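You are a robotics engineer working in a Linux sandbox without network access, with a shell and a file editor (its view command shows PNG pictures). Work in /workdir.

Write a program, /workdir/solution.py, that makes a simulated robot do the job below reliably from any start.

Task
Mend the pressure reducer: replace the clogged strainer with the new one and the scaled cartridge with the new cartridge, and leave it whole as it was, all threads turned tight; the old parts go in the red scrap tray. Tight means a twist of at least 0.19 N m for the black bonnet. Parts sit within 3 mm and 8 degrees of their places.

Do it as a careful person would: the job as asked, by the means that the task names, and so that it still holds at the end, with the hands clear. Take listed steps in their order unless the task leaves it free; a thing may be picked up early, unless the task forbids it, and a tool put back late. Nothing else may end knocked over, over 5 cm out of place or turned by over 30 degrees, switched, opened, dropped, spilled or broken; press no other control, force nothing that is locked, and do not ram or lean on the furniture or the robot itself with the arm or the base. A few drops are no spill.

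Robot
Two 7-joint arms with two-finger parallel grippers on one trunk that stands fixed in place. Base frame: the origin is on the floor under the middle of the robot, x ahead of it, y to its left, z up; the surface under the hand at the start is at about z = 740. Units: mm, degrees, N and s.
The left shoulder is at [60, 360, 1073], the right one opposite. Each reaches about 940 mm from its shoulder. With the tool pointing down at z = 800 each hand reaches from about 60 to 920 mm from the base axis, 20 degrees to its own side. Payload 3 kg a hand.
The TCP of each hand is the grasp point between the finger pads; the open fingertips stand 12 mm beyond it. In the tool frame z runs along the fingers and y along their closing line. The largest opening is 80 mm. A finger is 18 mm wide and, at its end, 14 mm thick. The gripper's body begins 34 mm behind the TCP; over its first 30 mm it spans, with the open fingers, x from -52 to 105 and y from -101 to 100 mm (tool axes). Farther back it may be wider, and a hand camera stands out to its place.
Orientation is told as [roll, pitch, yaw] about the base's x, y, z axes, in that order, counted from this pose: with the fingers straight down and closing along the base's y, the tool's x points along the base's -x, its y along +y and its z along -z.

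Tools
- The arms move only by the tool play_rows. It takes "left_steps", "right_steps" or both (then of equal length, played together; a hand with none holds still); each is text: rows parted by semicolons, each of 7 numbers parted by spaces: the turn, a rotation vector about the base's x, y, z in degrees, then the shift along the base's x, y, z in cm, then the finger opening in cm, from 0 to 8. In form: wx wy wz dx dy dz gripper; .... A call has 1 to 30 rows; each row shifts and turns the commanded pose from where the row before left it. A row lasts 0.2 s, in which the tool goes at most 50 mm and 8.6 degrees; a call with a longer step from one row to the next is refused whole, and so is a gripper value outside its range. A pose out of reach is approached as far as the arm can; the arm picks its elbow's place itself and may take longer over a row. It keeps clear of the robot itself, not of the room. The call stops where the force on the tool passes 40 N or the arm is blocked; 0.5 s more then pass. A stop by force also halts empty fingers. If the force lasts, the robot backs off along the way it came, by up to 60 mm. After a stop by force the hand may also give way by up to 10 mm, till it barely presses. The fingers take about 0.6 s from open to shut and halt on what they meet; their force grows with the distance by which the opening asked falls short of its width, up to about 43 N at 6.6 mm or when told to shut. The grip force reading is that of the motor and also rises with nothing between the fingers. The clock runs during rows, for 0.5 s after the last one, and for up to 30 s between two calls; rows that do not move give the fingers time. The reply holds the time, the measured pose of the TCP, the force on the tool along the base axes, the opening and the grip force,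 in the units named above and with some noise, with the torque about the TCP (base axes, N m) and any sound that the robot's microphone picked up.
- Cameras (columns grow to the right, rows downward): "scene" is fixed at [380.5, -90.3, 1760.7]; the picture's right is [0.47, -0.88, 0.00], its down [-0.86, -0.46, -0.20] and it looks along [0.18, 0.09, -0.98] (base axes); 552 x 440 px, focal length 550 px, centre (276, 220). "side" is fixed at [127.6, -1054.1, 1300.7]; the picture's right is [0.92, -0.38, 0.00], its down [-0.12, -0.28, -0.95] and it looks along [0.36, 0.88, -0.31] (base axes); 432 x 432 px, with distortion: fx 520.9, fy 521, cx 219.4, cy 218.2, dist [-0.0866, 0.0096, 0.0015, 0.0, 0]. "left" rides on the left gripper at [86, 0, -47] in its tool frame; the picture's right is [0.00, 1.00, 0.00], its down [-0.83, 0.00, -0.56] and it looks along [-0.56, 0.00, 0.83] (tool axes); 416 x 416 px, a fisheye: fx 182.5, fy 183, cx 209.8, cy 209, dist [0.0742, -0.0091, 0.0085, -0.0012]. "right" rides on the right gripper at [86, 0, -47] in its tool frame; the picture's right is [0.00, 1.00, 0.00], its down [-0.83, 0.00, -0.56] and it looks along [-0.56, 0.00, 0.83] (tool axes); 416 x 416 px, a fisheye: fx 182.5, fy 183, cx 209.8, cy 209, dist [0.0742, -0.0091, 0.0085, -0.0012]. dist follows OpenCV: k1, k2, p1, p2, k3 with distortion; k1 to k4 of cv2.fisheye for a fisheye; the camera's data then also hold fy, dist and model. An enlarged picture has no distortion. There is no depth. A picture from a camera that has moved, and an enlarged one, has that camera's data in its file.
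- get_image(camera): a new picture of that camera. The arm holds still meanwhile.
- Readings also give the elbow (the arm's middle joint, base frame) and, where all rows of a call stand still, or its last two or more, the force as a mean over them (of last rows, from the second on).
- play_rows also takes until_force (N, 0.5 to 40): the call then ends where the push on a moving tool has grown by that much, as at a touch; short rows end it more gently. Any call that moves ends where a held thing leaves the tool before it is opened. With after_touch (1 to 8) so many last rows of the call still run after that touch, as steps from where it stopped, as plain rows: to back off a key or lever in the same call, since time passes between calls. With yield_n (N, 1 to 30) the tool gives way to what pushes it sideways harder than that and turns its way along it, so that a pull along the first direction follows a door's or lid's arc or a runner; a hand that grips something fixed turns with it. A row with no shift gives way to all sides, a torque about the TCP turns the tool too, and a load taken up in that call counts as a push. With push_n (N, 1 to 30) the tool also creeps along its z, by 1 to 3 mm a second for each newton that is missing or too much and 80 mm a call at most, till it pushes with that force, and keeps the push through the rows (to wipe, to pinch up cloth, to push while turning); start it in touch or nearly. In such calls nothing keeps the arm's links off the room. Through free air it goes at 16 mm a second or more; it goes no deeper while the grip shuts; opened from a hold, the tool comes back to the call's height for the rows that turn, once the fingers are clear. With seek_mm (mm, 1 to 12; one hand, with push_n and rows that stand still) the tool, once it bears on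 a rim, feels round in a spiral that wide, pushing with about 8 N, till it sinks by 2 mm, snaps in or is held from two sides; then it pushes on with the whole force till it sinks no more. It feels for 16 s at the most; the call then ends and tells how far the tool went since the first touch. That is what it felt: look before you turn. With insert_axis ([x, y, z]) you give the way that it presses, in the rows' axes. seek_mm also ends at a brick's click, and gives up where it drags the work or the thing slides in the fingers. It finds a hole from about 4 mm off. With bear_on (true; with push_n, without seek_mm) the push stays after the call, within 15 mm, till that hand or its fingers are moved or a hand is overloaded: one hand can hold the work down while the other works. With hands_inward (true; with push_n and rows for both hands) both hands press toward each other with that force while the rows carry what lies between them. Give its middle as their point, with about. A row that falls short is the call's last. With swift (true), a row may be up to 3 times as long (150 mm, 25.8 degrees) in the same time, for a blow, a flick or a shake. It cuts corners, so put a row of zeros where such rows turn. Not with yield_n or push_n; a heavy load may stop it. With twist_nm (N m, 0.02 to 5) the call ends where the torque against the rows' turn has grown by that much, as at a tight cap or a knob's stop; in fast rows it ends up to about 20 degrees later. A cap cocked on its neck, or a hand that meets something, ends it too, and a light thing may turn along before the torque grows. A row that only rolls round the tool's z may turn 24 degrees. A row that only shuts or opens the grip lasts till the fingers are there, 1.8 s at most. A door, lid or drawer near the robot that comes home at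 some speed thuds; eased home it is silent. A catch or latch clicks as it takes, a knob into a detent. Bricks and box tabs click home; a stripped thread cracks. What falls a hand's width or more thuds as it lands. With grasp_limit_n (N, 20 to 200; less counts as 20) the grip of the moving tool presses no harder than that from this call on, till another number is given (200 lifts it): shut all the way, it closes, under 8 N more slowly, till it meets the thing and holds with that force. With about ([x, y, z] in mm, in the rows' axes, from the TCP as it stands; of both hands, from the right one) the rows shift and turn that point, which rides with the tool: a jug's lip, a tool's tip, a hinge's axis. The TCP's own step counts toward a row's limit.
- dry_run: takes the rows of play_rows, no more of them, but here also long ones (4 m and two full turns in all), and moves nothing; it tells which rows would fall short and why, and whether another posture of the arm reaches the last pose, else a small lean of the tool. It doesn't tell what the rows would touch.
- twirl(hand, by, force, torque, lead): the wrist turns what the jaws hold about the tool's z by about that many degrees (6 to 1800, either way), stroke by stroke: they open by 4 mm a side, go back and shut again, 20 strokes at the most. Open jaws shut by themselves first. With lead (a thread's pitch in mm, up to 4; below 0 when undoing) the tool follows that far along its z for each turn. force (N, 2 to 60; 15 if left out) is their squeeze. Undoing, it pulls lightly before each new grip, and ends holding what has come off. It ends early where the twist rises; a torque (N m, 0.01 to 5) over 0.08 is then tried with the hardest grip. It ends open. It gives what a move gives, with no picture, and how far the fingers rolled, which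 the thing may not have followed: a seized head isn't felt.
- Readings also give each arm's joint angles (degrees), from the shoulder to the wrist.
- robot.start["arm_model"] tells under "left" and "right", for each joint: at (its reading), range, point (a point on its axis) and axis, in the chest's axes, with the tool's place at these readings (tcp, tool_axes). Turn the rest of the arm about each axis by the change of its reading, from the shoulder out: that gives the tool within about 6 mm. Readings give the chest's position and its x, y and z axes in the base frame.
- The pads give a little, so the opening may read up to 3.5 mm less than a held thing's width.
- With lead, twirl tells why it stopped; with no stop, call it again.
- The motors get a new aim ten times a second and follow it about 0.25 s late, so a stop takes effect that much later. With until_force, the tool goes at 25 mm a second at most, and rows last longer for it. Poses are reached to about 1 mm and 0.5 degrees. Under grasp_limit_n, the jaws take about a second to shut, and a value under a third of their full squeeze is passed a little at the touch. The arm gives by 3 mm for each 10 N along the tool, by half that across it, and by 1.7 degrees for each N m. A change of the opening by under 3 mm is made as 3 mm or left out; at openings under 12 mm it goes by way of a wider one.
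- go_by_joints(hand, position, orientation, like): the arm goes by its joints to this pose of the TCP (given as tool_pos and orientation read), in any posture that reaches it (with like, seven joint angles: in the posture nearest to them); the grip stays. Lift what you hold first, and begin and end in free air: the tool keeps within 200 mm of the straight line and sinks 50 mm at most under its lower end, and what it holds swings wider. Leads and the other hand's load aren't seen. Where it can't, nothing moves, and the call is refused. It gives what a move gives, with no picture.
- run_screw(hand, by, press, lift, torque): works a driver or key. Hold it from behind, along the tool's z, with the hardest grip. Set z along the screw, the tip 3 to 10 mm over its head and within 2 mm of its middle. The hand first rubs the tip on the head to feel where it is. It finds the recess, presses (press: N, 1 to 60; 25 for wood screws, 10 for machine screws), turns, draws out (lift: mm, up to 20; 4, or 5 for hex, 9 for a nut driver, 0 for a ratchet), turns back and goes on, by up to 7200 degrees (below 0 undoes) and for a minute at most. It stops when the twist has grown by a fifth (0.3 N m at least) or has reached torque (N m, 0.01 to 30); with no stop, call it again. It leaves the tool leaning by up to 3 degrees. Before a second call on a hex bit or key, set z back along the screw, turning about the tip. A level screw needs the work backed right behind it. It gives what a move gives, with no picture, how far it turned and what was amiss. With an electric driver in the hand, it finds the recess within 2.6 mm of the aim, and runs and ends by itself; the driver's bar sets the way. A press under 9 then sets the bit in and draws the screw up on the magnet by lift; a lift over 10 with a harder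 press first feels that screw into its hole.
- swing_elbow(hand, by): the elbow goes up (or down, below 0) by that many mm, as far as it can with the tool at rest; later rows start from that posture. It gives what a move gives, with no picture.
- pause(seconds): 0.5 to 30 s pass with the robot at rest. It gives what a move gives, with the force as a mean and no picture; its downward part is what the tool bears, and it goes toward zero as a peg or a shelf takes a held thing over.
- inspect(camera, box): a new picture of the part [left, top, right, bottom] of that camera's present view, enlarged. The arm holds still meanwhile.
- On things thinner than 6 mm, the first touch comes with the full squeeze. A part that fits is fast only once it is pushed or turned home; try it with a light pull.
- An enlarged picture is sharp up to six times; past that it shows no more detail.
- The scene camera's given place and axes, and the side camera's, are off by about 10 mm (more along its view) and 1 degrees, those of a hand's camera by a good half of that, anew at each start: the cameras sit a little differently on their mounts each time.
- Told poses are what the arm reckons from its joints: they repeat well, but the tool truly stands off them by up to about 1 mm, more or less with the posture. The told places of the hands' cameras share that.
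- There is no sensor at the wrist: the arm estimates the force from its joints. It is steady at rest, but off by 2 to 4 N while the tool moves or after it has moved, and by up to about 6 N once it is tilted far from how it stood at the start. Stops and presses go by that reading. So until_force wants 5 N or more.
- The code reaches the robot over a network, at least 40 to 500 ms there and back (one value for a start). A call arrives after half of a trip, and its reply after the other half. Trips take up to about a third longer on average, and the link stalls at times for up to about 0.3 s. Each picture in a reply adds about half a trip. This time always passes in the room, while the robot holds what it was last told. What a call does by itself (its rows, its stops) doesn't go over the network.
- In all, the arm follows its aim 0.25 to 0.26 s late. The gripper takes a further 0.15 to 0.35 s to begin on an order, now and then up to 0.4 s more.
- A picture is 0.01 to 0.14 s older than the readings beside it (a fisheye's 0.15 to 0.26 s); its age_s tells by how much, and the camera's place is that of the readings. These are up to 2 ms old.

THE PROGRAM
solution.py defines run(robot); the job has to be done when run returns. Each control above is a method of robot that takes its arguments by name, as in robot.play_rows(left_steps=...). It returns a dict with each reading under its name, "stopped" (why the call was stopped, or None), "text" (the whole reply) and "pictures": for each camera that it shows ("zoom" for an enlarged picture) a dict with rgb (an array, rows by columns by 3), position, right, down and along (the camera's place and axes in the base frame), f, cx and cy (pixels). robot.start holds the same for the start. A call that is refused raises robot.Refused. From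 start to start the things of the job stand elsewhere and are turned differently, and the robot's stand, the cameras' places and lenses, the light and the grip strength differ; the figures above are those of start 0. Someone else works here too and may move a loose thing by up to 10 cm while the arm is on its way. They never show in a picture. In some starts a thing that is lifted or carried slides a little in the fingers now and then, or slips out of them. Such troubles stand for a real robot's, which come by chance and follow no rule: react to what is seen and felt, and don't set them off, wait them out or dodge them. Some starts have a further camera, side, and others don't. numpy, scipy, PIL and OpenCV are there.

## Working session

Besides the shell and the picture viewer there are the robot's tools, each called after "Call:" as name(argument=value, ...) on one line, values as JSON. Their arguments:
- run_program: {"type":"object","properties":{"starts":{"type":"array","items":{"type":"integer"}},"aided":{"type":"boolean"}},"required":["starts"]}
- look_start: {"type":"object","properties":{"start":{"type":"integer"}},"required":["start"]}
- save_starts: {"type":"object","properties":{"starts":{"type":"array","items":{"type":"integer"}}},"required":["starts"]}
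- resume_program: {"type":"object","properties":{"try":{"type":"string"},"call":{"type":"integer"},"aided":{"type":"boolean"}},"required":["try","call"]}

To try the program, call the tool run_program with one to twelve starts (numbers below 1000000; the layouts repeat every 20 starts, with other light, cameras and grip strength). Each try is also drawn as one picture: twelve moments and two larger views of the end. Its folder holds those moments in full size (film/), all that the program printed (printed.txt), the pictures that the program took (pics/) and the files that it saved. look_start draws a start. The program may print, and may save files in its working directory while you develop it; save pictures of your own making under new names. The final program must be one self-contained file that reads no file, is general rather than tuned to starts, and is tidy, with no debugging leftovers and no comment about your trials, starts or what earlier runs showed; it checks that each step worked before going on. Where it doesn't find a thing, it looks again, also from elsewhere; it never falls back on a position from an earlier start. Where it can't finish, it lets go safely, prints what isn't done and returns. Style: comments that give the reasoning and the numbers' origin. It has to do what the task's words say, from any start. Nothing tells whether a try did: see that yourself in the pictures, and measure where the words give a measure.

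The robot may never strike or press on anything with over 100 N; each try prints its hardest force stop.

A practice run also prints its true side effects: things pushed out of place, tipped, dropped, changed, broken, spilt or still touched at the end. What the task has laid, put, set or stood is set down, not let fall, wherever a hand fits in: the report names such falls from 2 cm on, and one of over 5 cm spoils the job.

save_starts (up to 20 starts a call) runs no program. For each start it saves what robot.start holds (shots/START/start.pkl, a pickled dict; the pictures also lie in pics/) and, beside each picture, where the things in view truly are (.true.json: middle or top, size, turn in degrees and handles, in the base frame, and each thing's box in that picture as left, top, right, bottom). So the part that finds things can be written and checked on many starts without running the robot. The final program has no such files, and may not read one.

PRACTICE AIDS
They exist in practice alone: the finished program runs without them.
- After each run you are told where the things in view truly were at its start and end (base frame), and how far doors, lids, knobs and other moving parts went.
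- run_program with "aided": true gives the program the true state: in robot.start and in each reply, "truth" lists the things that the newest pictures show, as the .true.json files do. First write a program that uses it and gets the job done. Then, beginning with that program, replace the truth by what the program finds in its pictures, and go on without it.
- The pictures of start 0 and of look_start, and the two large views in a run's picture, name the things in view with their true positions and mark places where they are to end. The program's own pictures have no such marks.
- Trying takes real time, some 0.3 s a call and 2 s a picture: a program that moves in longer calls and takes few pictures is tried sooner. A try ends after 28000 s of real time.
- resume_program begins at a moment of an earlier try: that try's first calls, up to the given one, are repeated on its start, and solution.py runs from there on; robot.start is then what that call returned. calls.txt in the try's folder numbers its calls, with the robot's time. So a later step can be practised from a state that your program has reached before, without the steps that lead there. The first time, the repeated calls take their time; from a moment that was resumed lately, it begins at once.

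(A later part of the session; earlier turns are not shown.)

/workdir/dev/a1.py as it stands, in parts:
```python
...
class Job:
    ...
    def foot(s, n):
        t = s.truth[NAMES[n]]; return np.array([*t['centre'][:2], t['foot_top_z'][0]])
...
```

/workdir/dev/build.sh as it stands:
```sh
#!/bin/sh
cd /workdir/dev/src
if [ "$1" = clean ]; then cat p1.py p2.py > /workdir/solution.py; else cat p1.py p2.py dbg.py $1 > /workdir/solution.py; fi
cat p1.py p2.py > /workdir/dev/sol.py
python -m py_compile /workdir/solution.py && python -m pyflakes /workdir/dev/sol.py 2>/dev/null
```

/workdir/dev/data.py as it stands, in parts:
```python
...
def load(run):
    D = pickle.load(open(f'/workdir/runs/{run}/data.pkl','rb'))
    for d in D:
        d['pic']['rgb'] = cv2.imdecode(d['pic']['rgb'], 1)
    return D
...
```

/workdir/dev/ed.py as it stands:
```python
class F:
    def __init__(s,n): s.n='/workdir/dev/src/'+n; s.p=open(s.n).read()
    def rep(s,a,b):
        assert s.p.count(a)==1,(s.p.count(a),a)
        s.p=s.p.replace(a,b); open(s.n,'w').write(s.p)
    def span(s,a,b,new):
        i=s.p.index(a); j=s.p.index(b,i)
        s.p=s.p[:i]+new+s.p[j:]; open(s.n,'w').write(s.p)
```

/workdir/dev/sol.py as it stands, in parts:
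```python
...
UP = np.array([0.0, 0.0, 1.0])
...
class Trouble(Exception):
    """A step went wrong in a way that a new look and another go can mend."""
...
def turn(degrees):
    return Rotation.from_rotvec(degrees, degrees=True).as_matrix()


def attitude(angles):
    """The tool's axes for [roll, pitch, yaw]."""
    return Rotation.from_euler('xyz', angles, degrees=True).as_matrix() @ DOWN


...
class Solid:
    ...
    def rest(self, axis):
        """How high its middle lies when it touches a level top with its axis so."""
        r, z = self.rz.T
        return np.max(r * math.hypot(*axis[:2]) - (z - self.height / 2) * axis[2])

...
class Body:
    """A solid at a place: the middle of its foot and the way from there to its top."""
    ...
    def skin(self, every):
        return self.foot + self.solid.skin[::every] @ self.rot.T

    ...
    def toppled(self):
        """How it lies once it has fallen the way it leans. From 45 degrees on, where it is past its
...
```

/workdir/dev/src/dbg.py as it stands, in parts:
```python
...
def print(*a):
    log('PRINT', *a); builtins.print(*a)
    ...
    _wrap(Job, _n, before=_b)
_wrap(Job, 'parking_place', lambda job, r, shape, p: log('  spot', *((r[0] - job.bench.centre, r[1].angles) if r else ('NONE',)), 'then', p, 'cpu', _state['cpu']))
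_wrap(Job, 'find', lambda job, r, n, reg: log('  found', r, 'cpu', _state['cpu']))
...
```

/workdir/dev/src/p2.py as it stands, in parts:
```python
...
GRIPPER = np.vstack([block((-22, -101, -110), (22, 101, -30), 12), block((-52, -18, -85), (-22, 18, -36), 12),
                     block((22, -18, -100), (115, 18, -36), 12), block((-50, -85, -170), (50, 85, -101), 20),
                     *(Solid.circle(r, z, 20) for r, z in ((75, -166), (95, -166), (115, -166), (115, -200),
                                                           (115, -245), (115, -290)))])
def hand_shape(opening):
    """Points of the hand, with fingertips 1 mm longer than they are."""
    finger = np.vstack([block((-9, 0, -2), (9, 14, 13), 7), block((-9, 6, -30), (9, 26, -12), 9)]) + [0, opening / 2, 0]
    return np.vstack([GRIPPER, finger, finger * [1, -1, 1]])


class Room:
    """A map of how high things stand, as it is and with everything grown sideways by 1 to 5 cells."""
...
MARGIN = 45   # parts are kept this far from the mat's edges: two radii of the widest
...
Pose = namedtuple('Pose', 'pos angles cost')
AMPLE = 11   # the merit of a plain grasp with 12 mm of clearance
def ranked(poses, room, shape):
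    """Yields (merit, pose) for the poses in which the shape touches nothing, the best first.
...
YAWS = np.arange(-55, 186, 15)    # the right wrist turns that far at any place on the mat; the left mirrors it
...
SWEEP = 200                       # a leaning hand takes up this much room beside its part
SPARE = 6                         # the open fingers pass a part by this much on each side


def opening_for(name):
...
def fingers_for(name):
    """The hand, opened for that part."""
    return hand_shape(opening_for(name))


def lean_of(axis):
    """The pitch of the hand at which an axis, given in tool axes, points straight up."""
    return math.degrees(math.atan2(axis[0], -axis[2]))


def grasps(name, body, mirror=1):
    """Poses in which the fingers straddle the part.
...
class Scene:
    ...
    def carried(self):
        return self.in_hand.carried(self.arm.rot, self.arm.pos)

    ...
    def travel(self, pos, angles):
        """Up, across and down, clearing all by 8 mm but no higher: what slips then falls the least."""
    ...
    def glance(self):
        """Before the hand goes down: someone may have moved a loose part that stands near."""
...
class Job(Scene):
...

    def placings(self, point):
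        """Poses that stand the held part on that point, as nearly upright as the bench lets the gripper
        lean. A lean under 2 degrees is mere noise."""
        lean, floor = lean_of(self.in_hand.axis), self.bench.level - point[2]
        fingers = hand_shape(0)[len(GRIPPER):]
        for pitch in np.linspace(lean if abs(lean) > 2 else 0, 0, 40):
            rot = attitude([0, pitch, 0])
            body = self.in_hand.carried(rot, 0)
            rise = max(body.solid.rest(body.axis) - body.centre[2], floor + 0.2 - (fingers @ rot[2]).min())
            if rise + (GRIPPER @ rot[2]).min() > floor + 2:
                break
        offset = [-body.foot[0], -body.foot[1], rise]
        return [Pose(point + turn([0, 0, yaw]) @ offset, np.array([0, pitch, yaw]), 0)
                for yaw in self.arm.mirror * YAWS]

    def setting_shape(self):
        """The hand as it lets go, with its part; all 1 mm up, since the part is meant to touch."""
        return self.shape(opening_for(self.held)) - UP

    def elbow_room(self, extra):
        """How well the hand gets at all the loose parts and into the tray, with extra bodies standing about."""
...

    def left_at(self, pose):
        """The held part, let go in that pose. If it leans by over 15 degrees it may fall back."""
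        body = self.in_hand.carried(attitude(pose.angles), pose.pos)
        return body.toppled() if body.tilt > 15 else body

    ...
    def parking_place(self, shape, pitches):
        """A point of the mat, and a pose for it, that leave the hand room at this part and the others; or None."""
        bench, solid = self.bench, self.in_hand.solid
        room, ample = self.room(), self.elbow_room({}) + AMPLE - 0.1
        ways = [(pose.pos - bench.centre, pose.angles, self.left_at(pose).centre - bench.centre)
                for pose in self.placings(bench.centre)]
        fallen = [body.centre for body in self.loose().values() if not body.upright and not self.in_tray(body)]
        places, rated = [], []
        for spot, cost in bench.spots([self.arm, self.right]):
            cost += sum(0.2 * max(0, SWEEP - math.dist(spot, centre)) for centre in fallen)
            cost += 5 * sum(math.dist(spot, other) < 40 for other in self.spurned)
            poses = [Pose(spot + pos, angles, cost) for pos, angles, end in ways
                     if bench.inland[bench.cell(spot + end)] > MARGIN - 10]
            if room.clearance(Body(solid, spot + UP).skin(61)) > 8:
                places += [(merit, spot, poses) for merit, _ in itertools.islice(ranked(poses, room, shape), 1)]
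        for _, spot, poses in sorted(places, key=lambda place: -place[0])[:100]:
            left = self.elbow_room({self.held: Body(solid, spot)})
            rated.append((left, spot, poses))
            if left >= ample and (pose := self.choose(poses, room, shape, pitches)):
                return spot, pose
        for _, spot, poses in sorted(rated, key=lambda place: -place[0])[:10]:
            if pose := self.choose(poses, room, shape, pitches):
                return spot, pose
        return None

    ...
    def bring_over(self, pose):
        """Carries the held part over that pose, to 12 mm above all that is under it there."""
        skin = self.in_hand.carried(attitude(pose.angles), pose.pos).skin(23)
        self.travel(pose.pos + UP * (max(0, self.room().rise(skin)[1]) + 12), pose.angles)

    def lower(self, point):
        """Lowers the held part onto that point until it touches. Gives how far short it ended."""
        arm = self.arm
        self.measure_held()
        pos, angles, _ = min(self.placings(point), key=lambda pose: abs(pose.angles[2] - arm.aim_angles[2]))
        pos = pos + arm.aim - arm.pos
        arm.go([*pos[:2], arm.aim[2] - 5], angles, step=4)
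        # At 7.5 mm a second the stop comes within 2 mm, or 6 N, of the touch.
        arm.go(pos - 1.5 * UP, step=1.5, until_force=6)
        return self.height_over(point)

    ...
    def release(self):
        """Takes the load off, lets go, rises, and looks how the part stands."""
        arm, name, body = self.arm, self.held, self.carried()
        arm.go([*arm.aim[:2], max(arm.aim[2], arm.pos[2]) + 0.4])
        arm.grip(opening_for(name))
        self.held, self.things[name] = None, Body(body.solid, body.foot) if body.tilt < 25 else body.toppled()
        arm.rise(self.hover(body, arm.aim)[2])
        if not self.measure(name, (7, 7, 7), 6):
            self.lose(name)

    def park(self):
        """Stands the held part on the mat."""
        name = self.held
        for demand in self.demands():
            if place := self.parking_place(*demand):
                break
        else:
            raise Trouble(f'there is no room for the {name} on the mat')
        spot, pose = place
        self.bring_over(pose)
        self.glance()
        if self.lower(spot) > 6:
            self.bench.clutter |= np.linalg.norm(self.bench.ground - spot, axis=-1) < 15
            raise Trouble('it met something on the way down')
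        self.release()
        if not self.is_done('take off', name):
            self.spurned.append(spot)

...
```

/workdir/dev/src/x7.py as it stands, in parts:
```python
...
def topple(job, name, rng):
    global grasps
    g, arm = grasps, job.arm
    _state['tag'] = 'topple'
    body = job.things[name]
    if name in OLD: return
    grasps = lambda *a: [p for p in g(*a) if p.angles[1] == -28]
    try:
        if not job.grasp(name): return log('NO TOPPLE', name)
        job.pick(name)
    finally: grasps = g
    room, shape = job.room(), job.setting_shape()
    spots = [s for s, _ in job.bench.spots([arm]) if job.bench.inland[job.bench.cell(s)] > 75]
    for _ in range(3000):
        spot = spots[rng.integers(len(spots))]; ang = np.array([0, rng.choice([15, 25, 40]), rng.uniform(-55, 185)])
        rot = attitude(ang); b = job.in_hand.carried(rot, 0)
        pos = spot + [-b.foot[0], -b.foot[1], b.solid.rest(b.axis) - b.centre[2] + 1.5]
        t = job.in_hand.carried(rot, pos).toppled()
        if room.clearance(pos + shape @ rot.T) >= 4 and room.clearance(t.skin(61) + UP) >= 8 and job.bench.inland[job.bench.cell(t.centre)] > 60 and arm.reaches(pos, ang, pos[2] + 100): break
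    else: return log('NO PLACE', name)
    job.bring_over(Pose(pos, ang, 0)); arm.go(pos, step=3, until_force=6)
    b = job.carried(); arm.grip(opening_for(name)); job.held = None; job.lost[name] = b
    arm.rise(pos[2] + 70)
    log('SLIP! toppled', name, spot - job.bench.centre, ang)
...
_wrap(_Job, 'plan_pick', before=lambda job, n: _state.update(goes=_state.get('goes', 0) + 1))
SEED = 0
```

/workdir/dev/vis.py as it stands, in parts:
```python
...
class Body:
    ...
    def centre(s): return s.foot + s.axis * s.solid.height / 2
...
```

```bash
cd /workdir; python - <<'E'
import pickle
for r in ('2362','2363'):
    last=None
    for i,d in enumerate(pickle.load(open(f'runs/046_start{r}/data.pkl','rb'))):
        t=d['truth'].get('scrap')
        if t and (t['top'],t['yaw'])!=last:
            last=(t['top'],t['yaw']); print(r,i,d['t'],d['tag'],last,d['pos'].round())
E
awk '$1>=463 && $1<=545' runs/046_start2363/log.txt | grep -v "   dry\|idn"| cut -c1-165;  awk '$1>=710 && $1<=760' runs/046_start2363/log.txt | grep -v "   dry"| cut -c1-165
```

```text
2362 0 4.8  ([465.0, 152.0, 744.0], -99.0) [ 620.   30. 1080.]
2362 120 644.3 find new strainer ([456.0, 153.0, 744.0], -101.0) [559. 118. 794.]
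2363 0 4.5  ([487.0, 174.0, 744.0], -54.0) [ 620.   30. 1080.]
2363 85 534.2 find spring plate ([485.0, 175.0, 744.0], -52.0) [594. 162. 798.]
2363 103 667.5 find spring plate ([484.0, 176.0, 744.0], -52.0) [449. -53. 832.]
 463.9 SLIP! toppled spring plate [ 32. 128.   0.] [  0.   25.  114.9]
 463.9 FIND SPRING PLATE r [557.3 113.4 836.5] [  0.3  24.8 115. ] 37.2
 463.9   confirm r [557.3 113.4 836.5] [  0.3  24.8 115. ] 37.2
 473.0   found True cpu 5.69
 473.0 PICK SPRING PLATE r [556.   96.2 867.1] [0.1 0.1 0.2] 37.2
 473.0     chose [630.1  46.7 753.5] [  0   0 170] cost 5.2 clear 20
 473.0     chose [469.  160.1 787.8] [ 0  0 35] cost 1.05 clear 16
 473.0     chose [503.3 189.  801.1] [0 0 5] cost 0.17 clear 20
 473.0   shove spring plate r [556.   96.2 867.1] [0.1 0.1 0.2] 37.2
 491.0 PRINT Trouble: the spring plate had to be pushed into the open
 491.0 RECOVER NONE r [544.8 103.6 767.5] [-0.2 20.  64.7] 0.0
 496.6 FIND SPRING PLATE r [544.6 103.6 797.9] [-0.2 20.  64.7] 20.0
 496.6   confirm r [544.6 103.6 797.9] [-0.2 20.  64.7] 20.0
 504.1   found True cpu 4.48
 504.1 PICK SPRING PLATE r [510.  113.7 867.4] [-0.2  0.1 -0.3] 20.0
 504.1     chose [469.  160.1 787.8] [ 0  0 35] cost 1.05 clear 16
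 504.1     chose [503.3 189.  801.1] [0 0 5] cost 0.18 clear 20
 504.1     chose [630.1  46.7 753.5] [  0   0 170] cost 5.21 clear 20
 504.1   shove spring plate r [510.  113.7 867.4] [-0.2  0.1 -0.3] 20.0
 528.5 PRINT Trouble: the spring plate had to be pushed into the open
 528.5 RECOVER NONE r [593.4 161.9 767.9] [  0.    0.  110.2] 0.0
 534.2 FIND SPRING PLATE r [593.7 161.8 797.6] [  0.   -0.1 110.2] 20.0
 534.2   confirm r [593.7 161.8 797.6] [  0.   -0.1 110.2] 20.0
 542.5   found True cpu 4.76
 542.5 STOOD spring plate goes 2
 542.5     chose [ 567.5 -181.8  787. ] [  0 -28  65] cost 14.01 clear 20
 542.5 PICK NEW STRAINER r [563.9 166.4 867.5] [0.2 0.1 0.1] 20.0
 542.5     chose [ 567.5 -181.8  787. ] [  0 -28  65] cost 14.01 clear 20
 710.3 SLIP! toppled bonnet [ 48. 112.   0.] [ 0.  25.  81.2]
 710.3 FIND BONNET r [592.6 138.1 877.5] [ 0.1 24.9 81.4] 61.1
 710.3     idn #111 bonnet sc 0.21 foot [385.6  43.5 847.8] tilt 179.4 hd -148 shift [-1.5 -2.7  5.7] err [-206.8 -119.8   34.8] 97
 710.3     idn #112 bonnet sc 0.01 foot [690.1 187.5 784. ] tilt 107.4 hd 81 shift [15.2 33.7 -4. ] err [105.9  72.6   6.8] 97
 720.6     idn #114 bonnet sc 0.02 foot [ 531.4 -102.7  834.9] tilt 94.3 hd 86 shift [ -0.1 -17.9 -30. ] err [ -57.4 -214.9   69.1] 97
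 720.6     idn #115 bonnet sc 0.51 foot [586.4 115.2 759.6] tilt 95.0 hd 82 shift [  2.8 -32.5 -35.9] err [ 1.5  2.5 -6.8] 97
 720.6   confirm r [629.1 118.9 930.5] [ 0.2 -0.1  0.1] 61.1
 730.6     idn #116 bonnet sc 0.5 foot [584.5 113.  767.2] tilt 96.5 hd 81 shift [-1.3 -2.4  6.2] err [ 0.2  0.1 -0.6] 97
 730.6   found True cpu 16.09
 730.6 PICK BONNET r [593.3 166.  866.8] [-0.1  0.   0.1] 61.1
 730.6     chose [503.3 189.  801.1] [0 0 5] cost 0.17 clear 20
 730.6     chose [469.  160.1 787.8] [ 0  0 35] cost 1.05 clear 16
 730.6     chose [630.8  46.6 755.4] [  0  15 -10] cost 6.41 clear 20
 730.6   shove bonnet r [593.3 166.  866.8] [-0.1  0.   0.1] 61.1
 746.8 PRINT Trouble: the bonnet had to be pushed into the open
 746.8 RECOVER NONE r [587.7 167.6 772.6] [-0.1  0.1 34.8] 0.0
 752.6 FIND BONNET r [587.5 167.6 802.8] [-0.1  0.1 34.8] 20.0
 752.6     idn #118 bonnet sc 0.22 foot [573.2 108.5 765.1] tilt 91.1 hd 38 shift [ 21.3 -23.1   2.8] err [-4.6  3.9  2.1] 97
 752.6     idn #119 bonnet sc 0.32 foot [569.8 110.2 778.1] tilt 104.4 hd 37 shift [  6.8  17.7 -25.7] err [-8.5  3.6  3.4] 97
 752.6     idn #120 bonnet sc 0.27 foot [571.5 105.9 775.8] tilt 104.5 hd 38 shift [27.5 -1.4 -9.8] err [-7.8  0.6  1. ] 97
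 752.6     idn #121 bonnet sc 0.38 foot [566.9 127.5 799. ] tilt 124.3 hd -26 shift [13.9 -5.2 -2.5] err [-13.4 -27.2   8.3] 97
 752.6     idn #122 bonnet sc 0.48 foot [584.5 100.1 764.6] tilt 96.2 hd 45 shift [  9.7   6.1 -13.8] err [ 2.4 -0.  -2.9] 97
 752.6     idn #123 bonnet sc 0.13 foot [510.2 131.5 765.7] tilt 92.2 hd 144 shift [26.5 -8.2 -4.1] err [-148.8   25.7    1.8] 97
 752.6   confirm r [587.5 167.6 802.8] [-0.1  0.1 34.8] 20.0
```

```bash
cd /workdir/dev; python - <<'E'
from ed import F
f=F('p2.py')
f.span('''    def placings(self, point):''','''    def setting_shape(self):''','''    def placings(self, point, tilt=0):
        """Poses that set the held part on that point, as near to that tilt as the bench lets the gripper
        lean. A lean under 2 degrees is mere noise."""
        lean, floor = lean_of(self.in_hand.axis), self.bench.level - point[2]
        fingers, options = hand_shape(0)[len(GRIPPER):], []
        for pitch in np.linspace(lean if abs(lean) > 2 else 0, -math.copysign(50, lean), 120):
            rot = attitude([0, pitch, 0])
            body = self.in_hand.carried(rot, 0)
            rise = max(body.solid.rest(body.axis) - body.centre[2], floor + 0.2 - (fingers @ rot[2]).min())
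            if rise + (GRIPPER @ rot[2]).min() > floor + 2:
                options.append((abs(body.tilt - tilt), pitch, [-body.foot[0], -body.foot[1], rise]))
        _, pitch, offset = min(options)
        return [Pose(point + turn([0, 0, yaw]) @ offset, np.array([0, pitch, yaw]), 0)
                for yaw in self.arm.mirror * YAWS]

''')
f.span('''    def left_at(self, pose):''','''        fallen = [body.centre''','''    def held_at(self, pose):
        return self.in_hand.carried(attitude(pose.angles), pose.pos)

    def left_at(self, pose):
        """The held part, let go in that pose. If it leans by over 15 degrees it may fall back."""
        body = self.held_at(pose)
        return body.toppled() if body.tilt > 15 else body

    def demands(self, tilt):
        """Yields what a parking place should allow for, as the hand's points and its further pitches.

        A part that ends up lying is taken again with the hand leaning towards its top, so there should
        be room for that as well. Where there is none, room for letting go has to do.
        """
        shape, fingers = self.setting_shape(), fingers_for(self.held)
        first = self.placings(self.bench.centre, tilt)[len(YAWS) // 2]
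        if (body := self.left_at(first)).tilt > 15:
            alike = [pose for pose in grasps(self.held, body, self.arm.mirror)
                     if abs(pose.angles[2] - first.angles[2]) < 45]
            bare = Room(self.bench.centre, np.zeros((1, 1), np.float32))
            for _, again in itertools.islice(ranked(alike, bare, fingers), 1):
                points = (again.pos - first.pos + fingers @ attitude(again.angles).T) @ attitude(first.angles)
                yield np.vstack([shape, points]), [again.angles[1]]
        yield shape, []

    def parking_place(self, tilt, shape, pitches):
        """A point of the mat, and a pose for it, that leave the hand room at this part and the others; or None."""
        bench, solid = self.bench, self.in_hand.solid
        room, ample = self.room(), self.elbow_room({}) + AMPLE - 0.1
        ways = [(pose.pos - bench.centre, pose.angles, self.left_at(pose).centre - bench.centre)
                for pose in self.placings(bench.centre, tilt)]
''')
f.rep('''> MARGIN - 10]''','''> MARGIN - Room.CELL]''')
f.rep('''        skin = self.in_hand.carried(attitude(pose.angles), pose.pos).skin(23)
        self.travel(pose.pos + UP * (max(0, self.room().rise(skin)[1]) + 12), pose.angles)
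''','''        over = max(0, self.room().rise(self.held_at(pose).skin(23))[1])
        self.travel(pose.pos + UP * (over + 12), pose.angles)
''')
f.rep('''    def lower(self, point):''','''    def lower(self, point, tilt=0):''')
f.rep('''        pos, angles, _ = min(self.placings(point), key=lambda pose: abs(pose.angles[2] - arm.aim_angles[2]))
''','''        pos, angles, _ = min(self.placings(point, tilt), key=lambda pose: abs(pose.angles[2] - arm.aim_angles[2]))
''')
f.rep('''        self.held, self.things[name] = None, Body(body.solid, body.foot) if body.tilt < 25 else body.toppled()
''','''        self.held, self.things[name] = None, Body(body.solid, body.foot) if body.tilt < TIPPING else body.toppled()
''')
f.span('''    def park(self):''','''            self.bench.clutter |=''','''    def park(self):
        """Stands the held part on the mat. If it is held too much askew for that, it is laid down."""
        name, best = self.held, self.held_at(self.placings(self.bench.centre)[0])
        tilt = best.toppled().tilt if best.tilt > TIPPING else 0
        for demand in self.demands(tilt):
            if place := self.parking_place(tilt, *demand):
                break
        else:
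            raise Trouble(f'there is no room for the {name} on the mat')
        spot, pose = place
        self.bring_over(pose)
        self.glance()
        if self.lower(spot, tilt) > 6:
''')
f.rep('''SPARE = 6                         # the open fingers pass a part by this much on each side
''','''SPARE = 6                         # the open fingers pass a part by this much on each side
TIPPING = 25                      # by their outlines, the parts tip over at 22 to 38 degrees
''')
E
sed -i "s/lambda job, r, shape, p: log('  spot'/lambda job, r, tilt, shape, p: log('  spot', 'tilt', round(tilt)/" src/dbg.py
sed -i 's/for _ in range(3000):/for _ in range(600):/; s/^SEED = 0/SEED = 1/' src/x7.py
./build.sh x7.py; awk 'length>120' sol.py
```

```text
(no output)
```

Call:
run_program(starts=[2369,2365,2366,2367,2368,2371], aided=true)

```text
start 2369: the program ran to its end; ended at 849 s after 491 calls; force stops 0; side effects: none; picture: runs/047_start2369/film.png
truly, at the start (base frame, mm): new strainer middle [586.0, 120.0, 759.0], turned -27.0 degrees; new cartridge middle [369.0, -102.0, 769.0], turned 83.0 degrees; black bonnet middle [485.0, 65.0, 857.0], turned -90.0 degrees; scrap top [482.0, 239.0, 744.0], turned -97.0 degrees; pressure reducer leaflet middle [759.0, 46.0, 873.0], turned -95.0 degrees; bright copper tee middle [397.0, 386.0, 749.0], turned 175.0 degrees; red-handled ball valve middle [454.0, 449.0, 765.0], turned -84.0 degrees; red scrap tray middle [482.0, 239.0, 754.0], turned -97.0 degrees; long cut tube middle [542.0, 360.0, 754.0], turned 0.0 degrees; long cut tube middle [590.0, 360.0, 754.0], turned 0.0 degrees; bright end cap middle [402.0, 495.0, 747.0], turned 90.0 degrees
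truly, at the end (base frame, mm): new strainer middle [405.0, 65.0, 759.0], turned -40.0 degrees; new cartridge middle [582.0, -95.0, 769.0], turned -63.0 degrees; yellow slip ring middle [389.0, 1.0, 744.0], turned -135.0 degrees; red valve spring middle [542.0, -88.0, 760.0], turned -91.0 degrees; brass spring plate middle [424.0, -47.0, 751.0], turned 29.0 degrees; black bonnet middle [581.0, -15.0, 791.0], turned 163.0 degrees; clogged strainer middle [506.0, 234.0, 763.0], turned -104.0 degrees; scaled cartridge middle [458.0, 241.0, 773.0], turned -90.0 degrees; scrap top [482.0, 239.0, 744.0], turned -97.0 degrees; pressure reducer leaflet middle [759.0, 46.0, 873.0], turned -95.0 degrees; red-handled ball valve middle [454.0, 449.0, 765.0], turned -84.0 degrees; bright end cap middle [402.0, 495.0, 747.0], turned 90.0 degrees; bright end cap middle [394.0, 550.0, 747.0], turned 90.0 degrees; bright copper tee middle [397.0, 386.0, 749.0], turned 175.0 degrees; bright copper elbow middle [467.0, 556.0, 749.0], turned 155.0 degrees; bright end cap middle [400.0, 605.0, 747.0], turned 90.0 degrees
Stopped: test over. Not done: fit the new strainer, fit the new cartridge, fit the slip ring, fit the spring, fit the spring plate, fit the bonnet, tighten the bonnet

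start 2365: the program ran to its end; ended at 1027 s after 594 calls; force stops 0; side effects: none; picture: runs/047_start2365/film.png
truly, at the start (base frame, mm): new strainer middle [583.0, -110.0, 759.0], turned 55.0 degrees; new cartridge middle [654.0, -17.0, 769.0], turned 164.0 degrees; black bonnet middle [485.0, -35.0, 857.0], turned -90.0 degrees; scrap top [554.0, 120.0, 744.0], turned -108.0 degrees; red scrap tray middle [554.0, 120.0, 754.0], turned -108.0 degrees; long cut tube middle [590.0, 260.0, 754.0], turned 0.0 degrees; long cut tube middle [542.0, 260.0, 754.0], turned 0.0 degrees; long cut tube middle [638.0, 260.0, 754.0], turned 0.0 degrees
truly, at the end (base frame, mm): new strainer middle [401.0, -34.0, 759.0], turned 5.0 degrees; new cartridge middle [460.0, 167.0, 769.0], turned -107.0 degrees; yellow slip ring middle [437.0, -194.0, 744.0], turned 45.0 degrees; red valve spring middle [406.0, 123.0, 760.0], turned 126.0 degrees; brass spring plate middle [581.0, -162.0, 751.0], turned -175.0 degrees; black bonnet middle [630.0, -99.0, 791.0], turned 105.0 degrees; clogged strainer middle [532.0, 126.0, 763.0], turned -165.0 degrees; scaled cartridge middle [576.0, 114.0, 773.0], turned -90.0 degrees; scrap top [554.0, 120.0, 744.0], turned -108.0 degrees; red scrap tray middle [554.0, 120.0, 754.0], turned -108.0 degrees; long cut tube middle [542.0, 260.0, 754.0], turned 0.0 degrees; bright copper tee middle [397.0, 286.0, 749.0], turned 175.0 degrees; long cut tube middle [590.0, 260.0, 754.0], turned 0.0 degrees; red-handled ball valve middle [454.0, 349.0, 765.0], turned -84.0 degrees; long cut tube middle [638.0, 260.0, 754.0], turned 0.0 degrees; bright end cap middle [402.0, 395.0, 747.0], turned 90.0 degrees
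Trouble: stopped in row 6 (right hand): the held thing left the tool
Stopped: test over. Not done: fit the new strainer, fit the new cartridge, fit the slip ring, fit the spring, fit the spring plate, fit the bonnet, tighten the bonnet

start 2366: the program ran to its end; ended at 860 s after 483 calls; force stops 0; side effects: none; picture: runs/047_start2366/film.png
truly, at the start (base frame, mm): new strainer middle [457.0, -44.0, 759.0], turned 60.0 degrees; new cartridge middle [646.0, -158.0, 769.0], turned -4.0 degrees; black bonnet middle [585.0, 15.0, 857.0], turned -90.0 degrees; scrap top [534.0, 195.0, 744.0], turned -101.0 degrees; red-handled ball valve middle [554.0, 399.0, 765.0], turned -84.0 degrees; long cut tube middle [642.0, 310.0, 754.0], turned 0.0 degrees; long cut tube middle [690.0, 310.0, 754.0], turned 0.0 degrees; bright copper tee middle [497.0, 336.0, 749.0], turned 175.0 degrees; bright end cap middle [502.0, 445.0, 747.0], turned 90.0 degrees; bright copper elbow middle [568.0, 506.0, 749.0], turned 155.0 degrees; long cut tube middle [738.0, 310.0, 754.0], turned 0.0 degrees; bright end cap middle [494.0, 500.0, 747.0], turned 90.0 degrees; red scrap tray middle [534.0, 195.0, 754.0], turned -101.0 degrees; bright end cap middle [500.0, 555.0, 747.0], turned 90.0 degrees; blue-handled ball valve middle [534.0, 612.0, 765.0], turned -98.0 degrees; medium cut tube middle [608.0, 672.0, 778.0], turned 90.0 degrees
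truly, at the end (base frame, mm): new strainer middle [506.0, -47.0, 759.0], turned 23.0 degrees; new cartridge middle [681.0, -48.0, 769.0], turned 60.0 degrees; yellow slip ring middle [505.0, -145.0, 744.0], turned -60.0 degrees; red valve spring middle [666.0, -112.0, 760.0], turned -84.0 degrees; brass spring plate middle [606.0, -136.0, 751.0], turned 149.0 degrees; black bonnet middle [491.0, 29.0, 791.0], turned -168.0 degrees; clogged strainer middle [558.0, 189.0, 763.0], turned -90.0 degrees; scaled cartridge middle [512.0, 200.0, 773.0], turned -88.0 degrees; scrap top [534.0, 195.0, 744.0], turned -101.0 degrees; pressure reducer leaflet middle [863.0, -13.0, 873.0], turned -89.0 degrees; bright end cap middle [494.0, 500.0, 747.0], turned 90.0 degrees; bright end cap middle [502.0, 445.0, 747.0], turned 90.0 degrees; bright end cap middle [500.0, 555.0, 747.0], turned 90.0 degrees; red-handled ball valve middle [554.0, 399.0, 765.0], turned -84.0 degrees; blue-handled ball valve middle [534.0, 612.0, 765.0], turned -98.0 degrees; bright copper elbow middle [568.0, 506.0, 749.0], turned 155.0 degrees
Trouble: stopped in row 3 (right hand): the held thing left the tool
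Trouble: stopped in row 7 (left hand): the held thing left the tool
Stopped: test over. Not done: fit the new strainer, fit the new cartridge, fit the slip ring, fit the spring, fit the spring plate, fit the bonnet, tighten the bonnet

start 2367: the program ran to its end; ended at 1003 s after 543 calls; force stops 0; side effects: none; picture: runs/047_start2367/film.png
truly, at the start (base frame, mm): new strainer middle [438.0, -47.0, 759.0], turned -24.0 degrees; new cartridge middle [447.0, -186.0, 769.0], turned 124.0 degrees; black bonnet middle [535.0, -135.0, 857.0], turned -90.0 degrees; scrap top [691.0, -122.0, 744.0], turned -10.0 degrees; long cut tube middle [592.0, 160.0, 754.0], turned 0.0 degrees; red-handled ball valve middle [504.0, 249.0, 765.0], turned -84.0 degrees; bright copper tee middle [447.0, 186.0, 749.0], turned 175.0 degrees; long cut tube middle [640.0, 160.0, 754.0], turned 0.0 degrees; red scrap tray middle [691.0, -122.0, 754.0], turned -10.0 degrees
truly, at the end (base frame, mm): new strainer middle [632.0, -7.0, 759.0], turned -129.0 degrees; new cartridge middle [697.0, -246.0, 769.0], turned -22.0 degrees; yellow slip ring middle [568.0, -295.0, 744.0], turned -105.0 degrees; red valve spring middle [522.0, 39.0, 760.0], turned 140.0 degrees; brass spring plate middle [603.0, -87.0, 751.0], turned 3.0 degrees; black bonnet middle [630.0, -230.0, 791.0], turned -86.0 degrees; clogged strainer middle [687.0, -146.0, 763.0], turned -75.0 degrees; scaled cartridge middle [696.0, -98.0, 773.0], turned -90.0 degrees; scrap top [691.0, -122.0, 744.0], turned -10.0 degrees; red scrap tray middle [691.0, -122.0, 754.0], turned -10.0 degrees; pressure reducer leaflet middle [911.0, -125.0, 873.0], turned -79.0 degrees; blue-handled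 ball valve middle [484.0, 462.0, 765.0], turned -98.0 degrees; medium cut tube middle [558.0, 522.0, 778.0], turned 90.0 degrees; bright copper tee middle [457.0, 534.0, 749.0], turned -172.0 degrees; bright end cap middle [450.0, 405.0, 747.0], turned 90.0 degrees; bright end cap middle [444.0, 350.0, 747.0], turned 90.0 degrees
Trouble: the spring plate may have been moved
Stopped: test over. Not done: fit the new strainer, fit the new cartridge, fit the slip ring, fit the spring, fit the spring plate, fit the bonnet, tighten the bonnet

start 2368: the program ran to its end; ended at 1162 s after 568 calls; force stops 0; side effects: none; picture: runs/047_start2368/film.png
truly, at the start (base frame, mm): new strainer middle [425.0, -87.0, 759.0], turned -178.0 degrees; new cartridge middle [549.0, -234.0, 769.0], turned 153.0 degrees; black bonnet middle [535.0, -85.0, 857.0], turned -90.0 degrees; scrap top [491.0, 93.0, 744.0], turned -86.0 degrees; long cut tube middle [592.0, 210.0, 754.0], turned 0.0 degrees; long cut tube middle [640.0, 210.0, 754.0], turned 0.0 degrees; red-handled ball valve middle [504.0, 299.0, 765.0], turned -84.0 degrees; long cut tube middle [688.0, 210.0, 754.0], turned 0.0 degrees; red scrap tray middle [491.0, 93.0, 754.0], turned -86.0 degrees; bright copper tee middle [447.0, 236.0, 749.0], turned 175.0 degrees; bright end cap middle [452.0, 345.0, 747.0], turned 90.0 degrees; bright copper elbow middle [517.0, 406.0, 749.0], turned 155.0 degrees; bright end cap middle [444.0, 400.0, 747.0], turned 90.0 degrees
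truly, at the end (base frame, mm): new strainer middle [447.0, -138.0, 759.0], turned -177.0 degrees; new cartridge middle [601.0, -229.0, 769.0], turned -114.0 degrees; yellow slip ring middle [440.0, -181.0, 744.0], turned -90.0 degrees; red valve spring middle [437.0, -66.0, 760.0], turned -141.0 degrees; brass spring plate middle [648.0, -5.0, 751.0], turned -120.0 degrees; black bonnet middle [456.0, -244.0, 791.0], turned 117.0 degrees; clogged strainer middle [515.0, 95.0, 763.0], turned -89.0 degrees; scaled cartridge middle [469.0, 91.0, 773.0], turned -90.0 degrees; scrap top [490.0, 94.0, 744.0], turned -85.0 degrees; blue-handled ball valve middle [484.0, 512.0, 765.0], turned -98.0 degrees; bright end cap middle [450.0, 455.0, 747.0], turned 90.0 degrees; bright end cap middle [444.0, 400.0, 747.0], turned 90.0 degrees; medium cut tube middle [558.0, 572.0, 778.0], turned 90.0 degrees; bright copper tee middle [457.0, 584.0, 749.0], turned -172.0 degrees; bright end cap middle [452.0, 345.0, 747.0], turned 90.0 degrees; bright copper elbow middle [517.0, 406.0, 749.0], turned 155.0 degrees
Trouble: the new cartridge had to be pushed into the open
Trouble: the new cartridge had to be pushed into the open
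Trouble: the new cartridge had to be pushed into the open
Trouble: the new cartridge had to be pushed into the open
Trouble: the new cartridge had to be pushed into the open
Trouble: the spring plate may have been moved
Trouble: it needs another grasp
Trouble: the bonnet had to be pushed into the open
Stopped: test over. Not done: fit the new strainer, fit the new cartridge, fit the slip ring, fit the spring, fit the spring plate, fit the bonnet, tighten the bonnet

start 2371: the program ran to its end; ended at 970 s after 576 calls; force stops 0; side effects: none; picture: runs/047_start2371/film.png
truly, at the start (base frame, mm): new strainer middle [693.0, 26.0, 759.0], turned -14.0 degrees; new cartridge middle [679.0, -174.0, 769.0], turned 154.0 degrees; black bonnet middle [535.0, -85.0, 857.0], turned -90.0 degrees; scrap top [481.0, 118.0, 744.0], turned -98.0 degrees; long cut tube middle [640.0, 210.0, 754.0], turned 0.0 degrees; long cut tube middle [592.0, 210.0, 754.0], turned 0.0 degrees; long cut tube middle [688.0, 210.0, 754.0], turned 0.0 degrees; red-handled ball valve middle [504.0, 299.0, 765.0], turned -84.0 degrees
truly, at the end (base frame, mm): new strainer middle [599.0, -213.0, 759.0], turned 57.0 degrees; new cartridge middle [455.0, -213.0, 769.0], turned 11.0 degrees; yellow slip ring middle [744.0, -229.0, 744.0], turned -165.0 degrees; red valve spring middle [665.0, 24.0, 760.0], turned 6.0 degrees; brass spring plate middle [459.0, -150.0, 751.0], turned -33.0 degrees; black bonnet middle [632.0, -132.0, 791.0], turned -83.0 degrees; clogged strainer middle [506.0, 114.0, 763.0], turned -90.0 degrees; scaled cartridge middle [461.0, 122.0, 773.0], turned -90.0 degrees; scrap top [481.0, 118.0, 744.0], turned -98.0 degrees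; pressure reducer leaflet middle [903.0, -68.0, 873.0], turned -88.0 degrees; blue-handled ball valve middle [484.0, 512.0, 765.0], turned -98.0 degrees; bright end cap middle [450.0, 455.0, 747.0], turned 90.0 degrees; bright end cap middle [444.0, 400.0, 747.0], turned 90.0 degrees; red scrap tray middle [481.0, 118.0, 754.0], turned -98.0 degrees; medium cut tube middle [558.0, 572.0, 778.0], turned 90.0 degrees; bright copper tee middle [457.0, 584.0, 749.0], turned -172.0 degrees
Stopped: test over. Not done: fit the new strainer, fit the new cartridge, fit the slip ring, fit the spring, fit the spring plate, fit the bonnet, tighten the bonnet
```

```bash
cd /workdir; dev/build.sh clean; for d in runs/047*; do echo == $d; grep "STOOD\|SLIP!\|PRINT\|NO \|NONE then\|TROUBLE\|Error\|then \[n" $d/log.txt | cut -c1-130; done
```

```text
== runs/047_start2365
 411.3 SLIP! toppled new strainer [-16. 240.   0.] [  0.   40.  150.9]
 447.3   spot tilt 0 NONE then [np.float64(-28.0)] cpu 0.9
 473.5 STOOD new strainer goes 1
 505.2 SLIP! toppled spring plate [-32. 224.   0.] [  0.   15.  -47.1]
 582.0 STOOD spring plate goes 1
 615.8 SLIP! toppled spring plate [-48. 208.   0.] [  0.   15.  178.5]
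 668.8 STOOD spring plate goes 1
 701.8 SLIP! toppled spring [-64.  64.   0.] [  0.   15.  150.2]
 757.2   spot tilt 90 [-16. 176.   0.] [  0.   15.4 155. ] then [np.float64(50.0)] cpu 1.25
 792.1   spot tilt 0 [-80. 160.   0.] [  0. -29.  95.] then [np.float64(50.0)] cpu 1.28
 822.7 STOOD spring goes 2
 845.7 SLIP! toppled bonnet [ 64. -96.   0.] [ 0.  25.  60.5]
 890.5   spot tilt 97 [ 176. -160.    0.] [  0.   14.5 110. ] then [np.float64(50.0)] cpu 0.87
 957.5 STOOD bonnet goes 2
 983.5 SLIP! toppled new cartridge [-32. 176.   0.] [ 0.  25.  60.9]
1006.4   spot tilt 78 [192. -16.   0.] [  0.    0.9 110. ] then [np.float64(50.0)] cpu 1.02
1009.5 PRINT Trouble: stopped in row 6 (right hand): the held thing left the tool
1022.3 STOOD new cartridge goes 1
1022.3 PRINT Stopped: test over. Not done: fit the new strainer, fit the new cartridge, fit the slip ring, fit the spring, fit the
== runs/047_start2366
 297.8 PRINT Trouble: stopped in row 3 (right hand): the held thing left the tool
 497.3 TROUBLE the fingers missed it
 512.1 STOOD spring plate goes 0
 539.5 SLIP! toppled new strainer [-64.   0.   0.] [  0.   25.  100.8]
 601.8 STOOD new strainer goes 1
 627.2 SLIP! toppled bonnet [ 48. -64.   0.] [ 0.  15.  16.1]
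 652.6   spot tilt 97 NONE then [np.float64(50.0)] cpu 0.4
 694.3   spot tilt 0 NONE then [np.float64(-28.0)] cpu 0.36
 697.3 PRINT Trouble: stopped in row 7 (left hand): the held thing left the tool
 730.0   spot tilt 0 NONE then [np.float64(-28.0)] cpu 0.38
 751.3 STOOD bonnet goes 3
 751.3 NO TOPPLE spring plate
 751.3 STOOD spring plate goes 0
 780.3 TROUBLE the arm fell short
 798.6 STOOD new cartridge goes 0
 827.2 TROUBLE the arm fell short
 854.5 STOOD spring goes 0
 854.5 PRINT Stopped: test over. Not done: fit the new strainer, fit the new cartridge, fit the slip ring, fit the spring, fit the
== runs/047_start2367
 446.1 SLIP! toppled spring plate [-16. 240.   0.] [  0.   15.  -49.8]
 494.8 STOOD spring plate goes 1
 524.3 SLIP! toppled spring plate [ 96. 208.   0.] [ 0.  15.  -5.2]
 567.1 STOOD spring plate goes 1
 601.7 SLIP! toppled spring [160. 144.   0.] [  0.   25.  120.6]
 658.7   spot tilt 90 [ 16. 128.   0.] [ 0.  29.7 95. ] then [np.float64(50.0)] cpu 1.24
 689.4 PRINT Trouble: the spring plate may have been moved
 725.8   spot tilt 0 [-16. 176.   0.] [  0.  -29.7 140. ] then [np.float64(50.0)] cpu 1.36
 745.3 STOOD spring goes 3
 778.6 SLIP! toppled new strainer [144. 128.   0.] [  0.   15.  176.7]
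 839.5 STOOD new strainer goes 1
 866.7 SLIP! toppled bonnet [ 64. -96.   0.] [  0.   25.  -33.2]
 919.7 STOOD bonnet goes 1
 947.4 SLIP! toppled new cartridge [ -64. -112.    0.] [  0.   15.  132.4]
 999.5 STOOD new cartridge goes 1
 999.5 PRINT Stopped: test over. Not done: fit the new strainer, fit the new cartridge, fit the slip ring, fit the spring, fit the
== runs/047_start2368
 487.9 SLIP! toppled new cartridge [ 48. -48.   0.] [ 0.  25.  56.7]
 524.2 PRINT Trouble: the new cartridge had to be pushed into the open
 567.3 PRINT Trouble: the new cartridge had to be pushed into the open
 612.4 PRINT Trouble: the new cartridge had to be pushed into the open
 655.9 PRINT Trouble: the new cartridge had to be pushed into the open
 731.2 PRINT Trouble: the new cartridge had to be pushed into the open
 769.1 PRINT Trouble: the spring plate may have been moved
 825.9 STOOD new cartridge goes 8
 825.9 NO TOPPLE spring plate
 825.9 STOOD spring plate goes 0
 834.8 TROUBLE the new strainer may have been moved
 860.0 STOOD new strainer goes 0
 902.0 SLIP! toppled spring [ 48. 208.   0.] [ 0. 25. -2.]
 950.6 PRINT Trouble: it needs another grasp
 977.6   spot tilt 0 [-96.  16.   0.] [  0.   57.3 155. ] then [np.float64(50.0)] cpu 0.79
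1004.6 STOOD spring goes 2
1004.6 NO TOPPLE spring plate
1004.6 STOOD spring plate goes 0
1037.6 SLIP! toppled bonnet [ 96. 144.   0.] [  0.   15.  126.8]
1073.0 PRINT Trouble: the bonnet had to be pushed into the open
1108.1   spot tilt 0 NONE then [np.float64(-28.0)] cpu 0.39
1155.2 STOOD bonnet goes 2
1155.2 PRINT Stopped: test over. Not done: fit the new strainer, fit the new cartridge, fit the slip ring, fit the spring, fit the
== runs/047_start2369
 409.8 SLIP! toppled new strainer [-64.  16.   0.] [ 0.  15.  99.9]
 468.7 STOOD new strainer goes 1
 493.4 SLIP! toppled bonnet [96. 16.  0.] [ 0.  25.  82.8]
 525.5   spot tilt 97 [-80.  64.   0.] [  0.   15.5 -55. ] then [np.float64(-28.0)] cpu 0.67
 591.4 STOOD bonnet goes 2
 622.2 SLIP! toppled spring plate [80. 64.  0.] [ 0.  15.  69.6]
 669.6 STOOD spring plate goes 1
 699.5 SLIP! toppled new cartridge [64. 16.  0.] [ 0.  15.  65.4]
 751.3 STOOD new cartridge goes 1
 781.1 SLIP! toppled spring plate [ -64. -112.    0.] [  0.   25.  171.5]
 798.1 STOOD spring plate goes 0
 807.3 TROUBLE the spring may have been moved
 834.0 STOOD spring goes 0
 834.0 PRINT Stopped: test over. Not done: fit the new strainer, fit the new cartridge, fit the slip ring, fit the spring, fit the
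== runs/047_start2371
 411.7 SLIP! toppled spring plate [112. 160.   0.] [  0.   25.  114.9]
 464.1 STOOD spring plate goes 1
 495.2 SLIP! toppled spring plate [ 80. 192.   0.] [ 0. 15. 35.]
 543.8 STOOD spring plate goes 1
 568.0 SLIP! toppled new strainer [112. 112.   0.] [ 0.  15.  20.4]
 603.5   spot tilt 81 [-80.   0.   0.] [  0.   14.9 140. ] then [np.float64(50.0)] cpu 1.47
 658.3 STOOD new strainer goes 2
 682.0 SLIP! toppled new cartridge [144. -64.   0.] [ 0.  15.  -7.5]
 726.6 STOOD new cartridge goes 1
 750.9 SLIP! toppled spring [ 192. -128.    0.] [  0.   15.  161.4]
 803.6   spot tilt 90 [-80.  48.   0.] [  0.   15.4 185. ] then [np.float64(50.0)] cpu 1.29
 848.1   spot tilt 0 [128. 112.   0.] [  0.  -29.1 125. ] then [np.float64(50.0)] cpu 1.12
 872.3 STOOD spring goes 2
 899.5 SLIP! toppled bonnet [ 80. -64.   0.] [  0.   25.  -24.7]
 920.8   spot tilt 97 [128. -80.   0.] [ 0.  14.5 80. ] then [np.float64(50.0)] cpu 3.01
 966.6 STOOD bonnet goes 2
 966.6 PRINT Stopped: test over. Not done: fit the new strainer, fit the new cartridge, fit the slip ring, fit the spring, fit the
```

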